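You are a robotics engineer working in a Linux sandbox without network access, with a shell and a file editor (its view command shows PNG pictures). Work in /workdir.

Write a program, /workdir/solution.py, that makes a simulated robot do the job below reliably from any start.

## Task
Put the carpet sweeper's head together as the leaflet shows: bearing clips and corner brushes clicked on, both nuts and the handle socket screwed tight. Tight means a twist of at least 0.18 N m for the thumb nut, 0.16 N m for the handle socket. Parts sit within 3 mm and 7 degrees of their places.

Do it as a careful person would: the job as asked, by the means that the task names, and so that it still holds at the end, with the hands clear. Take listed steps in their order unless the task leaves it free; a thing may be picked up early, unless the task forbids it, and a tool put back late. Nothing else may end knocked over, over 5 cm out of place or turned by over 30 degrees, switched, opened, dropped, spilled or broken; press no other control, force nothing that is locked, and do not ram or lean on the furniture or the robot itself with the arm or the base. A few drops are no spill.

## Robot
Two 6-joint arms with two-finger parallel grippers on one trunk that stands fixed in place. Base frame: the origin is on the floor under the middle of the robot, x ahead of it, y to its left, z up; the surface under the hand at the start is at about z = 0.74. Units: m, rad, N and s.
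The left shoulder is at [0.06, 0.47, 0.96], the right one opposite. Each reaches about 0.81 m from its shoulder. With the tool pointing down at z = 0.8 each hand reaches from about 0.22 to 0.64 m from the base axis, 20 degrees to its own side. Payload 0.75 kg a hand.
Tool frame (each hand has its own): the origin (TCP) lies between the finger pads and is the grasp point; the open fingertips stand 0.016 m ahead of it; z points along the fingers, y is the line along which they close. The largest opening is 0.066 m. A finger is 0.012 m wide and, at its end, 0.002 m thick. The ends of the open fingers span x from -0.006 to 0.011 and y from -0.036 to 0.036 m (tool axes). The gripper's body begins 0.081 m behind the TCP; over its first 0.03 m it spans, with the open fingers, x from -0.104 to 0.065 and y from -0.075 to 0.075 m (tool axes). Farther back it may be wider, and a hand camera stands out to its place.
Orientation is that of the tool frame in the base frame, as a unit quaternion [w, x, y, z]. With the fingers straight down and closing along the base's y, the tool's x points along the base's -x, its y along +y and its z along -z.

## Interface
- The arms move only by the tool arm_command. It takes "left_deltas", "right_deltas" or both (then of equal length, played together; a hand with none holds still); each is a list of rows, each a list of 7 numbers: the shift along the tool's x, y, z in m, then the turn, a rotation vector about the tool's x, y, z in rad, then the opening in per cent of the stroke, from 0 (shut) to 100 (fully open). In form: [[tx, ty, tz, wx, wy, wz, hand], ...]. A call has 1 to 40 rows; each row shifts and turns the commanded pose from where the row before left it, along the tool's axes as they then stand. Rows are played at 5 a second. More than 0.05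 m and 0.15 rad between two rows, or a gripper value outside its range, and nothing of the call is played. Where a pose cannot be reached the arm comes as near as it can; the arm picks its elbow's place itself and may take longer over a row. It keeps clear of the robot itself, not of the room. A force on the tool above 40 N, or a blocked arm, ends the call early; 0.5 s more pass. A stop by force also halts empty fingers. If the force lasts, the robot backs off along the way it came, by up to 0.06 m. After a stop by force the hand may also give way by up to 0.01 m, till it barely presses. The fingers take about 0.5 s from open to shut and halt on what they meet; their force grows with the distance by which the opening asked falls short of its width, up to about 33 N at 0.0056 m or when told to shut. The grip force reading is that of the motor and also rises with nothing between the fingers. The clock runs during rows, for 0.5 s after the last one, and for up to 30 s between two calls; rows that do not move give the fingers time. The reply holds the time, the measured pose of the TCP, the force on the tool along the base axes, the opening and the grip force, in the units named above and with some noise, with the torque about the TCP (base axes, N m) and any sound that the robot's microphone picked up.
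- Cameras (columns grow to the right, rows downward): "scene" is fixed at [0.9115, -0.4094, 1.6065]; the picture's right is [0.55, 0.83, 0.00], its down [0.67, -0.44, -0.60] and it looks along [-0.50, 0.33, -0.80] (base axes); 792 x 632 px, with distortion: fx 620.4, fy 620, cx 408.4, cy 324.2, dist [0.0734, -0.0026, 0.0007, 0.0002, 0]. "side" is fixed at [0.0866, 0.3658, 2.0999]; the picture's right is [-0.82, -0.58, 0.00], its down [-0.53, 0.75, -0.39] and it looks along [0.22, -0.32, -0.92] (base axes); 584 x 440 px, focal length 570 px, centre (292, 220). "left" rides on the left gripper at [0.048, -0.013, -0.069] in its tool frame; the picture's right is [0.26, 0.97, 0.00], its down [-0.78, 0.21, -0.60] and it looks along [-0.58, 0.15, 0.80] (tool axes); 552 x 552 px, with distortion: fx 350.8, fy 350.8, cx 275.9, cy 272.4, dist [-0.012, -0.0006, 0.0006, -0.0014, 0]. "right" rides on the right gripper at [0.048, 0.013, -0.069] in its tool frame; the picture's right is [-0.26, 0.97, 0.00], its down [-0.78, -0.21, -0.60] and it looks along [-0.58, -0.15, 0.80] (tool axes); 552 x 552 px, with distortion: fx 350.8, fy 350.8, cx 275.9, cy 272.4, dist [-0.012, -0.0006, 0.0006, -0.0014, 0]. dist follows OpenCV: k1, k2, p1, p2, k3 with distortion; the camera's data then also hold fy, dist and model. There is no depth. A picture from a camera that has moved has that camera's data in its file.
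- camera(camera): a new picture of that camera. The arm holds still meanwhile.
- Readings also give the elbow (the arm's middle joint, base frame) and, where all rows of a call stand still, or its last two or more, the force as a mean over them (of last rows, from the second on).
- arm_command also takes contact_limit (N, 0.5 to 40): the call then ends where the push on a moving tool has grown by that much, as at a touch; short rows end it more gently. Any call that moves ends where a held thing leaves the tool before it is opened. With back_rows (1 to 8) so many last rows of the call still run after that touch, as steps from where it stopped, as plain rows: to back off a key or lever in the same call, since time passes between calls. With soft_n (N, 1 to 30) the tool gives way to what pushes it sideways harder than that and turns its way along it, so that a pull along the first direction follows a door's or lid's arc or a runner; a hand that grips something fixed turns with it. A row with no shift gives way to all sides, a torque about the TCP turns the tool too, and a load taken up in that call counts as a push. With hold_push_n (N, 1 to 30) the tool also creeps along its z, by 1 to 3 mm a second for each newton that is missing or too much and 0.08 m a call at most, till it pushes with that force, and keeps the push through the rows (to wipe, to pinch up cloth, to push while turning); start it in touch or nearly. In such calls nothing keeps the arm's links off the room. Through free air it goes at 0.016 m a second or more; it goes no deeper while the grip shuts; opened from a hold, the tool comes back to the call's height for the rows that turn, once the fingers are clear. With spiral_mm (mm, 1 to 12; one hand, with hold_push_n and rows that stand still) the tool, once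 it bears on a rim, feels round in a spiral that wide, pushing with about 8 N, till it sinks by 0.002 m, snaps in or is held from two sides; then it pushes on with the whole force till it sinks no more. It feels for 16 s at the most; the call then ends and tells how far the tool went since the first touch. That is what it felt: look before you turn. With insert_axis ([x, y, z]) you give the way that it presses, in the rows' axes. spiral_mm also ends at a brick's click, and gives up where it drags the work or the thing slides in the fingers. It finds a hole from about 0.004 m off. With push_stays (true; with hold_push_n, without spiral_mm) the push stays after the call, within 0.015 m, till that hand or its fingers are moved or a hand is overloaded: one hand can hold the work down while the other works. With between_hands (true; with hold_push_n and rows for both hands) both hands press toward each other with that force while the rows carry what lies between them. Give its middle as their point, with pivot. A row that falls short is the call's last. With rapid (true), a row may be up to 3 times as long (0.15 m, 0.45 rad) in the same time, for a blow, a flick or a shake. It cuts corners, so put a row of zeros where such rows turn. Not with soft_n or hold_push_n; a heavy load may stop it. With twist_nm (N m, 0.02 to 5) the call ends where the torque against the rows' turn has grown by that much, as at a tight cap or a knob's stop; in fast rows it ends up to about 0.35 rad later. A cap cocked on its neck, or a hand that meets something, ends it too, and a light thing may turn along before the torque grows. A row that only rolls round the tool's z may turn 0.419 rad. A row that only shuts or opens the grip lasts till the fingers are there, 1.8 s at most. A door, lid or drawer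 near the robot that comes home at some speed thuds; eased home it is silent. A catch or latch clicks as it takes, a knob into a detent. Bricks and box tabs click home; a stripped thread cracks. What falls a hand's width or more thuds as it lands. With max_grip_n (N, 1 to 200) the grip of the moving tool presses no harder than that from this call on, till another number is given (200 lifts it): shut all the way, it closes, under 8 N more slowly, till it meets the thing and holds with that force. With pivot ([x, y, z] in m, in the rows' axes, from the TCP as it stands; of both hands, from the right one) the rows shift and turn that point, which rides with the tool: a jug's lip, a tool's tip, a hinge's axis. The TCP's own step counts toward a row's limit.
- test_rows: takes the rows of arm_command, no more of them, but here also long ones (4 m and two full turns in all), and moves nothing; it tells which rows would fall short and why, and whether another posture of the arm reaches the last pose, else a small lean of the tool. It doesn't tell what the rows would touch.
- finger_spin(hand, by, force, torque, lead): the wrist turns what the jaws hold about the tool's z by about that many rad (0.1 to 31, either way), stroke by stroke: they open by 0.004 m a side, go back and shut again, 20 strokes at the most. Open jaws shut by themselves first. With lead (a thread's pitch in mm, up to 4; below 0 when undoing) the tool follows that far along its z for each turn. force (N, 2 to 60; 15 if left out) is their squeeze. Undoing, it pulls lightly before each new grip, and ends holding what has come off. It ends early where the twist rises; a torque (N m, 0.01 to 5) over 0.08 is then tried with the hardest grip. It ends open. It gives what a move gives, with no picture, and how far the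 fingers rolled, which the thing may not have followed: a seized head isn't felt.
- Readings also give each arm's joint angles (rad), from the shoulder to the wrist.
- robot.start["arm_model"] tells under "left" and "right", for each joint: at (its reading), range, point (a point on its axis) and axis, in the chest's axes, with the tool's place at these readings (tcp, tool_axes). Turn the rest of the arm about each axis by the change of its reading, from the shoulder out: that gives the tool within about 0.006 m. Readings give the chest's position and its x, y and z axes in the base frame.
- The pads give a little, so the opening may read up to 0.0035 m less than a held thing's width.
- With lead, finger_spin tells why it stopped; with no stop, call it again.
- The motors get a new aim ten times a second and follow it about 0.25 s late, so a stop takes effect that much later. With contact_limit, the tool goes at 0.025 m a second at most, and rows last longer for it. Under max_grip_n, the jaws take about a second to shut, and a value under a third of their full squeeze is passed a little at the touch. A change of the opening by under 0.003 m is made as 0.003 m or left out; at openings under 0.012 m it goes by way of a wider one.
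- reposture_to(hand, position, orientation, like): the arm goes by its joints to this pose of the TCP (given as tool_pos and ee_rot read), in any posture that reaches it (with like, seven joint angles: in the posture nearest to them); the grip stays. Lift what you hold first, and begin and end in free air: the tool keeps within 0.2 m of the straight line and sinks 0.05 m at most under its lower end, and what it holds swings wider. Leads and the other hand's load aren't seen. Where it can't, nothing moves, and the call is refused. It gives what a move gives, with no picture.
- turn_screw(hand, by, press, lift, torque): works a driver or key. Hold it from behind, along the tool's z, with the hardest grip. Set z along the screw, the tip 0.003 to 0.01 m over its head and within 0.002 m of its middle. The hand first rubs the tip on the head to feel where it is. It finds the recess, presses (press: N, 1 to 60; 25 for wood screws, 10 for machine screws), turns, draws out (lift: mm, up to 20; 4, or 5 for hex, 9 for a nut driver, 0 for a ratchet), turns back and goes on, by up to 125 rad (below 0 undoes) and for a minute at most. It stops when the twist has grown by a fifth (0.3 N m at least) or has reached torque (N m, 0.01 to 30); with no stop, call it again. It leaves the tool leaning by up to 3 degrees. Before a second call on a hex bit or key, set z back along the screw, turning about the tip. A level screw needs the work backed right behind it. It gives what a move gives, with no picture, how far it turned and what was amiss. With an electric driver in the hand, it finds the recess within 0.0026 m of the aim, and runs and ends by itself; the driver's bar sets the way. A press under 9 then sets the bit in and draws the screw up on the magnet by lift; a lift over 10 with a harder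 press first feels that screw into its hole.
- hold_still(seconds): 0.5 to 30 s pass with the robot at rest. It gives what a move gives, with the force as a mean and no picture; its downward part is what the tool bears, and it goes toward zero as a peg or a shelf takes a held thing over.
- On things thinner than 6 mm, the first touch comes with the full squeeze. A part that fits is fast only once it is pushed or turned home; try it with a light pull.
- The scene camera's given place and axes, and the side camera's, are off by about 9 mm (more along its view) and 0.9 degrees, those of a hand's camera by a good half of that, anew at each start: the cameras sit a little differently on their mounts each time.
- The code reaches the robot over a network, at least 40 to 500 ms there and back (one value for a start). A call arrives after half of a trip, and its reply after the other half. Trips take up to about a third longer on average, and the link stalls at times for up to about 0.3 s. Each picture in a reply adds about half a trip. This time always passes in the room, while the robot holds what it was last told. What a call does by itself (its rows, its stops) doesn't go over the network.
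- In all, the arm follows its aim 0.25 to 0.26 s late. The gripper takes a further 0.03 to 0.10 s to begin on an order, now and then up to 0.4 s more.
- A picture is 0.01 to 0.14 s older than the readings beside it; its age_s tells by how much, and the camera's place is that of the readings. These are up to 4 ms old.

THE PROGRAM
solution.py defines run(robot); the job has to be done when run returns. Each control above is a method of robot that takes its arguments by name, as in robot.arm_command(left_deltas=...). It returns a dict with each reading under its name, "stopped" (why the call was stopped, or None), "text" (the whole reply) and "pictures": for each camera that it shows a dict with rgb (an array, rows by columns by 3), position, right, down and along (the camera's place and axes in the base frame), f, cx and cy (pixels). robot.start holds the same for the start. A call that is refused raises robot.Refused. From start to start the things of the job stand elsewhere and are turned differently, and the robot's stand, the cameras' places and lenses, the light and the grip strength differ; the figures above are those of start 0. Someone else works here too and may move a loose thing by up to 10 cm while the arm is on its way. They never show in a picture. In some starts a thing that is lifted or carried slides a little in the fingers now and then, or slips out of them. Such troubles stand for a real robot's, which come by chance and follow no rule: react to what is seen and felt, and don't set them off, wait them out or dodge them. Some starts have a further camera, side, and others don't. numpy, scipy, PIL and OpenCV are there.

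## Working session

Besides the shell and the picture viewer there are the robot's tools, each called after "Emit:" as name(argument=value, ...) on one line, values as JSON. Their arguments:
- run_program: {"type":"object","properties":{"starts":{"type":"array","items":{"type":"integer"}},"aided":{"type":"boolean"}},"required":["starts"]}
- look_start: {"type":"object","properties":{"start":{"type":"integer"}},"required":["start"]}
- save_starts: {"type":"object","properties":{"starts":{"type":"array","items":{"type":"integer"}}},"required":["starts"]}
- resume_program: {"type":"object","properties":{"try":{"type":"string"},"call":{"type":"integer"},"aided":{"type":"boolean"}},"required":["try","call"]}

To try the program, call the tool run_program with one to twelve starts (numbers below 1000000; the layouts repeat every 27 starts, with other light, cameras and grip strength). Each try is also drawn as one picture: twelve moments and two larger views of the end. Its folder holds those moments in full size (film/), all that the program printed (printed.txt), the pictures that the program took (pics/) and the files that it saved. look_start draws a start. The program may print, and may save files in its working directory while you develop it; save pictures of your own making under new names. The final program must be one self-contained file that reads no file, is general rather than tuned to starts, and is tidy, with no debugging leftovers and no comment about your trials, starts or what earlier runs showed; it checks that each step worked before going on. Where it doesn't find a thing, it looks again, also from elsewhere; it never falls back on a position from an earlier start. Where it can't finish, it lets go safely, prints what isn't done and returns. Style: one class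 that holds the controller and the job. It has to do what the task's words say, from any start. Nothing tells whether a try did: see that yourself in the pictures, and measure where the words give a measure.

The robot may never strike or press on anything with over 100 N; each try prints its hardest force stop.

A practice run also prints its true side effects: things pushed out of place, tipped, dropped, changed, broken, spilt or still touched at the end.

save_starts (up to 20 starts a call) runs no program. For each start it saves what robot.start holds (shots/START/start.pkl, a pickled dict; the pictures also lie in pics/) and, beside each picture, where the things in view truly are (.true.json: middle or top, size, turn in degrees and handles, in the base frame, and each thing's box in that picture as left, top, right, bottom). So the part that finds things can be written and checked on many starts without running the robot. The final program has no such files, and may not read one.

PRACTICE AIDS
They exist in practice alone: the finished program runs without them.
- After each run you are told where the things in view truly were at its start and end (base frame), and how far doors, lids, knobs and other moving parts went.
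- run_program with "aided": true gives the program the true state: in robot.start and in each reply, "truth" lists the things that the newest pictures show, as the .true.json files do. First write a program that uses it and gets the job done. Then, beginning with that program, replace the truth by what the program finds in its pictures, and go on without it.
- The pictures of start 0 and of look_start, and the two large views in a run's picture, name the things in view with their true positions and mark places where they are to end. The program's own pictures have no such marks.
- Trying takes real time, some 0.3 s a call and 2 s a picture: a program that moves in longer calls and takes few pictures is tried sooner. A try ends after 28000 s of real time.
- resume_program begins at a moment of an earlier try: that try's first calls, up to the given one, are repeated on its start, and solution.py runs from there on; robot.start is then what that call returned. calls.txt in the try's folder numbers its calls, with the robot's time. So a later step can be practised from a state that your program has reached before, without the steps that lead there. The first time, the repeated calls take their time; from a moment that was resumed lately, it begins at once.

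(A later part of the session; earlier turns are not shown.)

```bash
cd /workdir; ls; ls runs | tail -20; wc -l src/*; ls keep tools
```

```text
keep
old
pics
runs
shots
solution.py
src
start0
tools
v
039_start204
039_start205
040_start204
040_start205
040_start206
040_start207
040_start208
040_start209
040_start210
040_start211
041_start205
041_start210
041_start212
041_start213
041_start214
041_start215
041_start216
041_start217
041_start218
041_start219
      0 src/__pycache__
     89 src/belief.py
    149 src/detect.py
     71 src/dev.py
      9 src/devlog.py
     18 src/head.txt
    136 src/kin.py
    162 src/models.py
    228 src/motion.py
    138 src/plan.py
     97 src/seek.py
    157 src/shapes.py
    271 src/sight.py
    146 src/tracer.py
    175 src/vision.py
    522 src/work.py
   2368 total
keep:
040_start204.txt
040_start205.txt
040_start206.txt
040_start207.txt
040_start208.txt
040_start209.txt
040_start210.txt
040_start211.txt
041_start205.txt
041_start210.txt
041_start212.txt
041_start213.txt
041_start214.txt
041_start215.txt
041_start216.txt
041_start217.txt
041_start218.txt
041_start219.txt

tools:
ba0.py
boot.py
build.py
cam.py
col0.py
col1.py
crop.py
draw.py
dry.py
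dump.py
fing0.py
fing1.py
fing2.py
fit0.py
fit1.py
fit2.py
fric0.py
fric1.py
go.sh
ins.sh
mk_close.py
models0.py
models1.py
mos.py
ortho.py
pfit.py
pickstat.py
plot.py
replay.py
sim.py
snap.py
sub.py
t_board.py
t_close.py
t_det.py
t_hue.py
t_inv.py
t_palm.py
t_plan.py
top.py
tr.sh
tri.py
zoom.py
zz.pywc: src/__pycache__: Is a directory
```

```bash
cd /workdir; cat src/work.py
```

```text
from seek import *

PITCH = 0.001
TIGHT = 0.28  # N m as read: the twist that is asked, the friction of the wrist and a margin


class Job(Seek):
    def __init__(self, robot):
        super().__init__(robot)
        self.home = self.held = None

    def prepare(self):
        """Finds out how the cameras and the arms truly stand, where the board lies and where the parts are."""
        for hand in HANDS:
            self.anchor(hand)
        for hand in HANDS:
            self.orient(hand)
        self.reorient()
        self.seek()
        self.home = pose([0.002, 0, 0]) @ self.base.T

    def aim_at(self, hand, target, tolerance, tries=3):
        """Moves and looks till the tool stands at a target that is known the better, the more is seen."""
        for _ in range(tries):
            self.shift(hand, target(), 0.012)
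            self.see(hand)
            if math.dist(self.arm[hand].T[:2, 3], target()[:2, 3]) < tolerance and abs((self.arm[hand].T - target())[2, 3]) < 0.001:
                break

    def lose(self, part, why):
        self.belief.attach(part, None)
        part.known, part.done, part.threaded = False, False, None
        self.missed_at, self.anywhere, self.anyhow = part.T[:3, 3], True, True
        raise Trouble(f'the {part.kind} {why}')

    def recognise(self, view, part):
        """Takes a part to lie in another pose nearby if the view speaks clearly for that. It is lost if nothing fits."""
        if (part.support or 0) > 0.55 and any(math.dist(T[:3, 3], part.T[:3, 3]) < 0.005 for T in KINDS[part.kind].cradles):
            return
        search = Search(view, [body for body in self.bodies() if body is not part], True)
        rivals = search.find(part.kind, lambda P: np.linalg.norm((P - part.T[:3, 3])[..., :2], axis=-1) < part.shape.radius + 0.025, 1, 3)
        if rivals and rivals[0][0] > max(search.grade(part.kind, part.T)[0] + 0.1, 1) and view.placed:
            body = Body(part.kind, rivals[0][1], shape=part.shape)
            if not any(body.overlaps(other) for other in self.standing_parts() if other is not part):
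                self.adopt(part, body.T, view)
                raise Trouble(f'the {part.kind} lies otherwise than it seemed')
        if (part.support or 1) < 0.48:
            self.lose(part, 'is not where it was')

    def pick(self, part, move):
        hand, planned, self.focus = move.hand, part.T, part
        obstacles = [body for body in self.fixed() if body is not part]
        self.opening[hand] = self.gape(hand, part.T @ move.grip, move.width, obstacles)
        self.travel(hand, self.angles(hand, self.above(hand, part.T @ move.grip, 0.035)))
        self.recognise(self.see(hand), part)
        if part.T[:3, 2] @ planned[:3, 2] < 0:
            raise Trouble(f'the {part.kind} lies the other way round')
        self.aim_at(hand, lambda: raised(part.T @ move.grip, 0.012), 0.002, 1)
        self.aim_at(hand, lambda: part.T @ move.grip, 0.001, 2)
        if not -0.005 < self.grip(hand, 0, max_grip_n=200) - move.width < 0.003:
            self.lose(part, 'was missed')
        self.held = move.width
        self.belief.attach(part, self.arm[hand])
        self.centre(part, move.grip)
        self.rise(hand, 0.025, 0.008)
        part.clicks = 0

    def centre(self, part, grip):
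        """The part lies squarely between the fingers, as in this grip, but may have slid along them."""
        held = part.local @ grip
        held = pose(held[:3, 3] * [1, 0, 1], rot(np.cross(held[:3, 1], [0, 1, 0])) @ held[:3, :3])
        part.local = held @ inv(grip)
        slide, swing = (0.0006, 0.008) if part.kind == 'comb' else (0.0015, 0.05)
        doubt = spread([slide, 0.0002, slide], [0.008, swing, 0.012])
        self.belief.reset(part, carried(part.local) @ doubt @ carried(part.local).T)

    def release(self, part, move, parent=None):
        hand = move.hand
        obstacles = [body for body in self.fixed() if body is not part]
        self.belief.attach(part, parent)
        self.belief.loosen(part, spread([0.001, 0.001, 0.0005], 0.015, part.T))
        self.grip(hand, self.gape(hand, self.arm[hand].T, move.width, obstacles, 0.005) or move.width + 0.004)
        self.rise(hand, 0.03, 0.006)
        self.see(hand)

    def put(self, part, move):
        hand = move.hand

        def target(height):
            return raised(move.goal, height) @ inv(part.local)

        self.travel(hand, self.angles(hand, self.above(hand, target(0.025))))
        self.see(hand)
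        self.aim_at(hand, lambda: target(0.005), 0.003, 1)
        self.shift(hand, target(-0.0005), 0.003, learn=0)
        self.release(part, move)

    def over(self, part, seat, height):
        """The pose of the tool at which the part that it holds stands so high over a seat of the frame."""
        return raised(self.frame.T @ seat, height) @ inv(part.local)

    def offsets(self, part, seat):
        """How far each corner of a part stands from its place on a seat, along the frame's axes."""
        return apply(inv(self.frame.T) @ part.T - seat, part.shape.corners)

    def height(self, part, seat):
        return self.offsets(part, seat)[:, 2].max()

    def feel(self, hand, part, seat, start, radius):
        """Lets the part down a little from a height while it circles about its line, so that it finds its way in."""
        share = np.linspace(0, 1, 30)
        spiral = radius * np.minimum(share / 0.4, (1 - share) / 0.1).clip(0, 1) * np.exp(8j * np.pi * share)
        path = [pose([p.real, p.imag, 0]) @ self.over(part, seat, start - 0.0025 * s) for p, s in zip(spiral, share)]
        self.go({hand: [self.angles(hand, T) for T in path]}, learn=0, push=5 * share)

    def lower(self, hand, part, seat, end):
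        """Lets the part down to a height over its seat, bit by bit; False if it stays caught on the way."""
        radii = [0.003, 0.002]
        while (height := self.offsets(part, seat)[:, 2].mean()) > end + 0.001:
            goal = max(height - 0.006, end - 0.001)
            self.shift(hand, self.over(part, seat, goal), 0.004, learn=0, push=2)
            if self.offsets(part, seat)[:, 2].mean() > (height + goal) / 2:
                self.see(hand)
                if self.height(part, seat) < max(end + 0.002, 0.0035):
                    break
                if not radii:
                    return False
                self.feel(hand, part, seat, self.height(part, seat), radii.pop())
        return True

    def press(self, hand, T, force):
        """Pushes straight down at T with a force that grows and fades again; gives the force that was felt."""
        q = self.angles(hand, T)
        free = self.drive({hand: [q] * 7}, learn=0, push=force * np.minimum(np.arange(1, 8) / 5, 1))
        felt = self.reply[hand + '_force'][2] if free else np.inf
        self.drive({hand: [q] * 3}, learn=0, push=[0.6 * force * free, 0.3 * force * free, 2])
        return felt

    def click(self, poses, parts):
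        """Presses harder and harder with each hand in turn, till each of the parts has clicked."""
        felt = dict.fromkeys(poses, 0)
        for force, hand in itertools.product((16, 24, 31, 37, 43, 49), poses):
            if sum(part.clicks for part in parts) < len(parts) and felt[hand] < 34:
                felt[hand] = self.press(hand, poses[hand], force)
        return sum(part.clicks for part in parts) >= len(parts)

    def approach(self, part, move):
        """Carries the part to just over its seat."""
        self.travel(move.hand, self.angles(move.hand, self.above(move.hand, self.over(part, move.seat, KINDS[part.kind].entry + 0.012))))
        self.see(move.hand)

    def hover(self, part, move):
        """Holds the part right over where it first meets its seat."""
        if part.local[2, :3] @ move.grip[:3, 2] < 0.96:
            raise Trouble(f'the {part.kind} has turned in the fingers')
        self.aim_at(move.hand, lambda: self.over(part, move.seat, KINDS[part.kind].entry + 0.003), 0.0008, 2)

    def sits(self, part, seat, high=0.0025):
        """Whether a part stands in line with a seat, and no higher over it than this. Only the roller has much play there."""
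        offsets = min((self.offsets(part, seat @ turn) for turn in KINDS[part.kind].turns), key=np.linalg.norm)
        aside, (low, top) = np.abs(offsets.mean(0)[:2]).max(), np.percentile(offsets[:, 2], [0, 100])
        return aside < (0.002 if part.kind == 'roller' else 0.004) and low > -0.005 and top < high + min((top - low) / 2, 0.0015)

    def confirm(self, part, seat, high=0.0025):
        """Counts a part as done if it has clicked, or if the last picture shows it on its seat."""
        if not part.clicks:
            if (part.support or 1) < 0.42:
                self.lose(part, 'is not seen on its seat')
            if not self.sits(part, seat, high):
                raise Trouble(f'the {part.kind} does not sit right')
        part.done = True

    def insert(self, part, move):
        hand, kind, seat = move.hand, KINDS[part.kind], move.seat
        self.pick(part, move)
        self.approach(part, move)
        for attempt in range(4):
            self.hover(part, move)
            self.belief.loosen(self.frame, spread([3e-4, 3e-4, 5e-5], [3e-4, 3e-4, 0.002]))
            if part.kind in ('comb', 'yoke'):
                self.feel(hand, part, seat, kind.entry + 0.0005, 0.0014 + 0.0005 * attempt)
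                self.see(hand)
                if self.height(part, seat) > kind.entry - 0.0012:
                    continue
            if self.lower(hand, part, seat, 0.002 if part.kind in ('clip', 'brush') else 0):
                break
        else:
            raise Trouble(f'the {part.kind} does not go in')
        if part.kind == 'clip' and not self.click({hand: self.over(part, seat, 0)}, [part]):
            raise Trouble('the clip does not click')
        self.see(hand)
        self.release(part, move, self.frame)
        if part.kind == 'roller':
            self.belief.loosen(part, spread([0, 0.002, 0], 0))
            self.look_at(part.T[:3, 3], 0.2)
        if part.kind == 'comb':
            self.belief.loosen(part, spread([0, 0.002, 0.003], [0.05, 0, 0]))
            self.look_at(part.T[:3, 3], 0.2, [0.6, 0, -1])
        self.confirm(part, seat, 0.004 if part.kind == 'brush' else 0.0025)

    def poke(self, hand, part):
        """The best pose of the tool, from the part's middle, in which the shut fingers stand on its top; None if there is none."""
        turns = [(rz(yaw) @ ry(np.pi + lean), [0.0086, 0, 0.016] if lean < 0.1 else [-0.0014, 0, 0.015])
                 for yaw in np.radians(range(0, 360, 15)) for lean in np.radians(range(-45, 46, 15))]
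        poses = np.array([pose(part.shape.high * UP, R) @ pose(np.negative(tip)) for R, tip in turns])
        costs = self.strain(hand, pose(part.T[:3, 3]) @ poses, self.base.T)
        obstacles = [body for body in self.around(hand) if body is not part]
        for i in np.argsort(costs):
            if costs[i] < np.inf and self.clearance(hand, pose(part.T[:3, 3]) @ poses[i], 0, obstacles, 0.008) >= 0.008:
                return poses[i]

    def touch(self, hand, part):
        """Sets the shut fingers down on top of a part, and gives the tool's pose there."""
        poke = self.poke(hand, part)
        if poke is None:
            raise Trouble(f'the {hand} hand does not get at the {part.kind}')
        self.focus, self.opening[hand] = part, 0
        self.travel(hand, self.angles(hand, self.above(hand, pose(part.T[:3, 3]) @ poke, 0.03)))
        self.see(hand)
        if (part.support or 1) < 0.3:
            self.lose(part, 'is off its seat')
        self.aim_at(hand, lambda: pose(part.T[:3, 3] + 0.005 * UP) @ poke, 0.0012, 2)
        self.shift(hand, pose(part.T[:3, 3]) @ poke, 0.003, learn=0, push=3)
        return pose(part.T[:3, 3]) @ poke

    def fasten(self):
        """Clicks the corner brushes on. While one hand presses, the other keeps the frame from tipping."""
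        for seat in KINDS['brush'].seats:
            self.install('brush', seat)
        brushes, tops = sorted((part for part in self.parts if part.kind == 'brush'), key=lambda part: part.T[1, 3]), {}
        for hand, part in zip(HANDS, brushes):
            for other in sorted(self.loose(), key=lambda other: part.apart(other, 0.2))[:2]:
                if self.poke(hand, part) is None:
                    self.relay(other, self.base.T, [part.T])
        for hand, part in zip(HANDS, brushes):
            tops[hand] = self.touch(hand, part)
            self.tied = True
        fast = self.click(tops, brushes)
        for hand in HANDS:
            self.rise(hand, 0.03, 0.008)
            self.see(hand)
        self.tied = False
        if not fast:
            raise Trouble('the brushes do not click')

    def thread(self, part, move):
        """Sets a nut or the socket on its stud, with the wrist wound back, and gives it a first turn, unless it is there already."""
        hand, kind = move.hand, KINDS[part.kind]
        seat = move.seat @ pose(R=rz(self.angles(hand, self.frame.T @ move.seat @ move.grip)[5] - WOUND))
        move = move._replace(seat=seat)
        if self.sits(part, seat, kind.entry - 0.003):
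            return self.engage(part, move)
        self.pick(part, move)
        self.approach(part, move)
        for attempt in range(4):
            self.hover(part, move)
            self.feel(hand, part, seat, kind.entry + 0.0005, 0.001 + 0.0006 * attempt)
            self.see(hand)
            if self.height(part, seat) < kind.entry - 0.0015:
                self.engage(part, move)
                return self.stroke(part, False)
        raise Trouble(f'the {part.kind} does not find its stud')

    def engage(self, part, move):
        """From now on the part stands on its stud, and is only turned, with the grip of this move."""
        self.belief.attach(part, self.frame)
        part.local, part.threaded, self.focus = pose(part.local[:3, 3], move.seat[:3, :3]), move, None
        self.belief.reset(part, spread(3e-4, 0.002))

    def wrench(self, hand, part):
        """Turns what the fingers hold on by small steps, and gives the highest twist that it has borne."""
        axis, twist = pose(part.T[:3, 3]), 0
        for T in [axis @ pose(R=rz(-turn)) @ inv(axis) @ self.arm[hand].T for turn in np.arange(0.06, 0.8, 0.06)]:
            self.goal[hand] = self.angles(hand, T)
            if not self.send({hand: [self.goal[hand] + lag(hand, self.goal[hand], 0)]}):
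                break
            twist = max(twist, -self.measured(hand)[:3, 2] @ self.reply[hand + '_moment'])
            if twist > 1.25 * TIGHT:
                break
        return twist

    def stroke(self, part, firm):
        """Turns a part down its thread and winds the wrist back; False if it resisted.

        A light stroke is long and quick. A firm one takes the part in the middle of the pads and ends when it is tight.
        """
        hand, grip, width = part.threaded[:3]
        if self.opening[hand]:
            if (part.support or 1) < 0.3:
                raise Trouble(f'the {part.kind} is not seen on its stud')
            self.aim_at(hand, lambda: part.T @ grip @ pose(firm * np.array([-0.0025, 0, 0.001])), 0.0012, 2)
        self.grip(hand, 0, max_grip_n=200 if firm else 15)
        self.anchor(hand)
        if self.reply[hand + '_width'] < width - 0.004:
            raise Trouble(f'the {part.kind} was missed')
        if firm:
            free = self.wrench(hand, part) < TIGHT
        else:
            self.drive({hand: [self.goal[hand]]}, learn=0, push=3)
            free = self.roll(hand, -WOUND, twist_nm=0.12)
        part.local = raised(part.local, -PITCH * (self.arm[hand].q[5] - WOUND) / (2 * np.pi))
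        self.belief.loosen(part, spread([0, 0, 3e-4], 0))
        self.grip(hand, width + 0.014)
        self.shift(hand, pose((part.T @ grip)[:3, 3] + 0.012 * UP, self.arm[hand].T[:3, :3]), learn=0)
        self.roll(hand, WOUND)
        self.see(hand)
        return free

    def screw(self, part):
        """Screws a part that is on its thread down and tight."""
        hand, grip, width, _, seat = part.threaded
        if math.dist(self.arm[hand].T[:3, 3], (part.T @ grip)[:3, 3]) > 0.02 or self.opening[hand] < width:
            self.opening[hand] = width + 0.014
            self.travel(hand, self.angles(hand, self.above(hand, part.T @ grip, 0.03)))
            self.see(hand)
            if (part.support or 1) < 0.3:
                self.lose(part, 'is off its stud')
        free = True
        for _ in range(26):
            firm, free = not free, self.stroke(part, not free)
            if firm and not free:
                self.rise(hand, 0.03, 0.006)
                return self.confirm(part, seat, 0.0045)
        raise Trouble(f'the {part.kind} does not get tight')

    def handles(self, hand, goal):
        """The best pose and opening in which the hand can hold a cradle, both now and with the base at goal."""
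        if hand == 'right':
            holds = [(T[:3, 3] * [1, 1, 0] + [0, 0, 0.012], 0, 0.031) for T in KINDS['wheel'].cradles]
        else:
            holds = [(T[:3, 3] * [1, 1, 0] + [0, side * 0.063, 0.004], np.pi / 2, 0.024) for T in KINDS['comb'].cradles for side in BOTH]
        options = [(pose(point, rz(yaw + flip) @ ry(np.pi)) @ pose([-0.0036, 0, -0.016]), width) for point, yaw, width in holds for flip in (0, np.pi)]
        poses = np.array([T for T, _ in options])
        costs = self.strain(hand, poses, self.base.T) + self.strain(hand, poses, goal) + np.abs(np.abs(poses[:, 1, 3]) - 0.26)
        for i in np.argsort(costs):
            opening = costs[i] < np.inf and self.gape(hand, *options[i], self.fixed(), 0.005)
            if opening:
                return options[i][0], opening
        raise Trouble(f'the {hand} hand finds no hold on the board')

    def drag(self, goal):
        """Slides the board with both hands, till the base stands at goal as seen from it."""
        if math.dist(inv(self.base.T)[:2, 3], inv(goal)[:2, 3]) < 0.02:
            return
        holds = {hand: self.handles(hand, goal) for hand in HANDS}
        for hand, (T, opening) in holds.items():
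            self.opening[hand] = opening
            self.travel(hand, self.angles(hand, self.above(hand, T, 0.04)))
            if not self.see(hand).placed:
                raise Trouble(f'the {hand} hand is not where it seemed')
            self.aim_at(hand, lambda: raised(T, 0.02), 0.002, 1)
            self.aim_at(hand, lambda: T, 0.0015, 1)
            self.grip(hand, 0, max_grip_n=200)
            self.tied = True
        first, table = {hand: self.measured(hand) for hand in HANDS}, inv(self.base.T) @ self.room.T
        start, end = inv(self.base.T), inv(goal)
        done = np.eye(4)
        for _ in range(3):
            rest = end @ inv(done @ start)
            far = math.dist((done @ start)[:3, 3], end[:3, 3])
            if far < 0.003:
                break
            ends = {hand: rest @ fk(hand, self.goal[hand]) for hand in HANDS}
            paths = {hand: [ik(hand, between(fk(hand, self.goal[hand]), ends[hand], share)) for share in eased(int(far / 0.008) + 4)] for hand in HANDS}
            if not self.drive(paths, learn=0):
                break
            done = planar([first[hand][:3, 3] for hand in HANDS], [self.measured(hand)[:3, 3] for hand in HANDS])
        done = planar([first[hand][:3, 3] for hand in HANDS], [self.measured(hand)[:3, 3] for hand in HANDS])
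        self.base.local = inv(done @ start)
        self.belief.loosen(self.base, 2 * self.shove())
        for hand in HANDS:
            self.anchor(hand)
        for part in self.loose():
            if on_mat(part.T[:3, 3]) < 0:
                part.local = level(self.base.T @ table) @ inv(self.room.T) @ part.T
        self.room.local = level(self.base.T @ table)
        for hand, (T, opening) in holds.items():
            self.grip(hand, opening)
        for hand in HANDS:
            self.rise(hand, 0.05, 0.008)
            self.see(hand)
        self.room.local, self.tied = level(self.base.T @ table), False
        if math.dist(inv(self.base.T)[:2, 3], end[:2, 3]) > 0.015:
            raise Trouble('the board does not get there')

    def workplace(self):
        """The pose of the base, as seen from the board, at which the right arm reaches all seats from above."""
        board = inv(self.home)
        y = max(board[1, 3] - 0.175, -0.2)
        x = SHOULDER['right'][0] - 0.08 + math.sqrt(0.565 ** 2 - (y - SHOULDER['right'][1]) ** 2)
        return inv(pose([x, y, 0], rz(min(0, 4 * (x - 0.472)))) @ inv(level(board)) @ board)

    def tidy(self):
        """Moves the parts onto the mat that the board would shove, leave behind or carry out of reach."""
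        later = self.workplace()
        for part in sorted(self.loose(), key=lambda part: -part.shape.radius):
            corners = apply(part.T, part.shape.corners)
            off = on_mat(corners).min() < -min(0.3 * part.shape.radius, 0.02) or corners[:, 2].min() < -0.002
            if KINDS[part.kind].stands and (off or self.cramped(part.T[:3, 3], later)):
                self.relay(part, later)

    def relay(self, part, later, shunned=()):
        """Puts a part down at a better place on the mat; False if there is no way."""
        move = self.plan(part, KINDS[part.kind].seats[0], later, shunned)
        return bool(move) and self.carry(part, move)

    def carry(self, part, move):
        self.pick(part, move)
        self.put(part, move)
        return True

    def suppose(self, other, T, part, seat):
        """The plan for a part if another one lay at T."""
        lies, other.local = other.local, T
        move, other.local = self.plan(part, seat), lies
        return move

    def clear_way(self, part, seat):
        """Moves aside what keeps a part from its seat; or else slides the board back and moves the part from there."""
        for other in sorted((other for other in self.loose() if other is not part), key=lambda other: part.apart(other, 0.1)):
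            move = self.suppose(other, pose([2, 0, 0]), part, seat)
            aside = move and self.plan(other, KINDS[other.kind].seats[0], self.base.T, (part.T, move.goal))
            if aside and self.suppose(other, aside.goal, part, seat):
                return self.carry(other, aside)
        self.drag(self.home)
        if not self.relay(part, self.workplace()):
            raise Trouble(f'no way to bring the {part.kind} to its seat')

    def install(self, name, seat):
        """Brings a part of this name to a seat, by way of the mat if it has to be taken anew, and fits it."""
        for _ in range(10):
            self.drag(self.workplace())
            parts = sorted((part for part in self.parts if part.kind == name), key=lambda part: math.dist(part.T[:3, 3], seat[:3, 3]))
            if parts[0].done and math.dist(parts[0].T[:3, 3], seat[:3, 3]) < 0.01:
                return
            part = next(part for part in parts if not part.done)
            if part.threaded:
                return self.screw(part)
            if name not in ('clip', 'nut', 'socket') and self.sits(part, seat):
                self.belief.attach(part, self.frame)
                return self.confirm(part, seat)
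            move = self.plan(part, seat)
            if not move:
                self.clear_way(part, seat)
            elif move.seat is None:
                self.carry(part, move)
            elif name in ('nut', 'socket'):
                self.thread(part, move)
            else:
                return self.insert(part, move)
        raise Trouble(f'the {name} does not get to its seat')

    def put_away(self, hand, part):
        """Sets down what the hand holds, wherever there is room."""
        places, fees = self.free_places(part)
        places = (places[:, None] @ KINDS[part.kind].turns).reshape(-1, 4, 4)
        tools = places @ inv(part.local)
        costs = self.strain(hand, tools, self.base.T) + np.repeat(fees, len(KINDS[part.kind].turns)) - places[:, 2, 2] / 2
        for i in np.argsort(costs)[:200]:
            if costs[i] < np.inf and self.gape(hand, tools[i], self.held, self.fixed()):
                return self.put(part, Move(hand, inv(part.local), self.held, places[i], None))
        raise Trouble(f'no place to put the {part.kind} down')

    def withdraw(self):
        """Takes the hands clear of the work, and empties them."""
        self.tied = False
        for hand in HANDS:
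            self.anchor(hand)
            part, width = self.load(hand), self.reply[hand + '_width']
            if part and width < self.held - 0.005:
                with contextlib.suppress(Trouble):
                    self.lose(part, 'has slipped out')
            if not self.load(hand) and self.opening[hand] == 0:
                self.grip(hand, min(OPEN, width + 0.008))
            if self.clearance(hand, self.arm[hand].T, self.width(hand), self.fixed(), 0.015, self.load(hand)) < 0.015:
                self.rise(hand, 0.03, 0.006)
        for hand in HANDS:
            if self.load(hand):
                self.see(hand)
                self.put_away(hand, self.load(hand))

    def persist(self, action, *details):
        """Does a step. After a setback it takes the hands clear, finds what has gone astray and tries anew."""
        for attempt in range(8):
            try:
                if attempt:
                    self.withdraw()
                    if self.home is not None:
                        self.reorient()
                        self.seek()
                action(*details)
                return True
            except (Trouble, ValueError, self.robot.Refused) as trouble:
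                print(f'Setback: {trouble}.')
                if isinstance(trouble, Missing):
                    break
        return False

    def steps(self):
        yield self.prepare,
        yield self.tidy,
        yield lambda: self.drag(self.workplace()),
        for name, kind in KINDS.items():
            for seat in kind.seats:
                yield self.install, name, seat
            if name == 'brush':
                yield self.fasten,

    def finish(self):
        """Empties the hands, slides the board back to where it lay and takes the hands clear."""
        self.parts = [part for part in self.parts if part.known]
        self.persist(self.withdraw)
        if self.home is not None and not self.persist(self.drag, self.home):
            print('Not done: the board is not back in its place.')
        for hand in HANDS:
            self.persist(self.park, hand)

    def run(self):
        whole = all(self.persist(*step) for step in self.steps())
        left = [part.kind for part in self.parts if not part.done or part.kind in ('clip', 'brush') and not part.clicks]
        print('The sweeper is put together.' if whole else f'Not done: {", ".join(left)}.')
        self.finish()
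```

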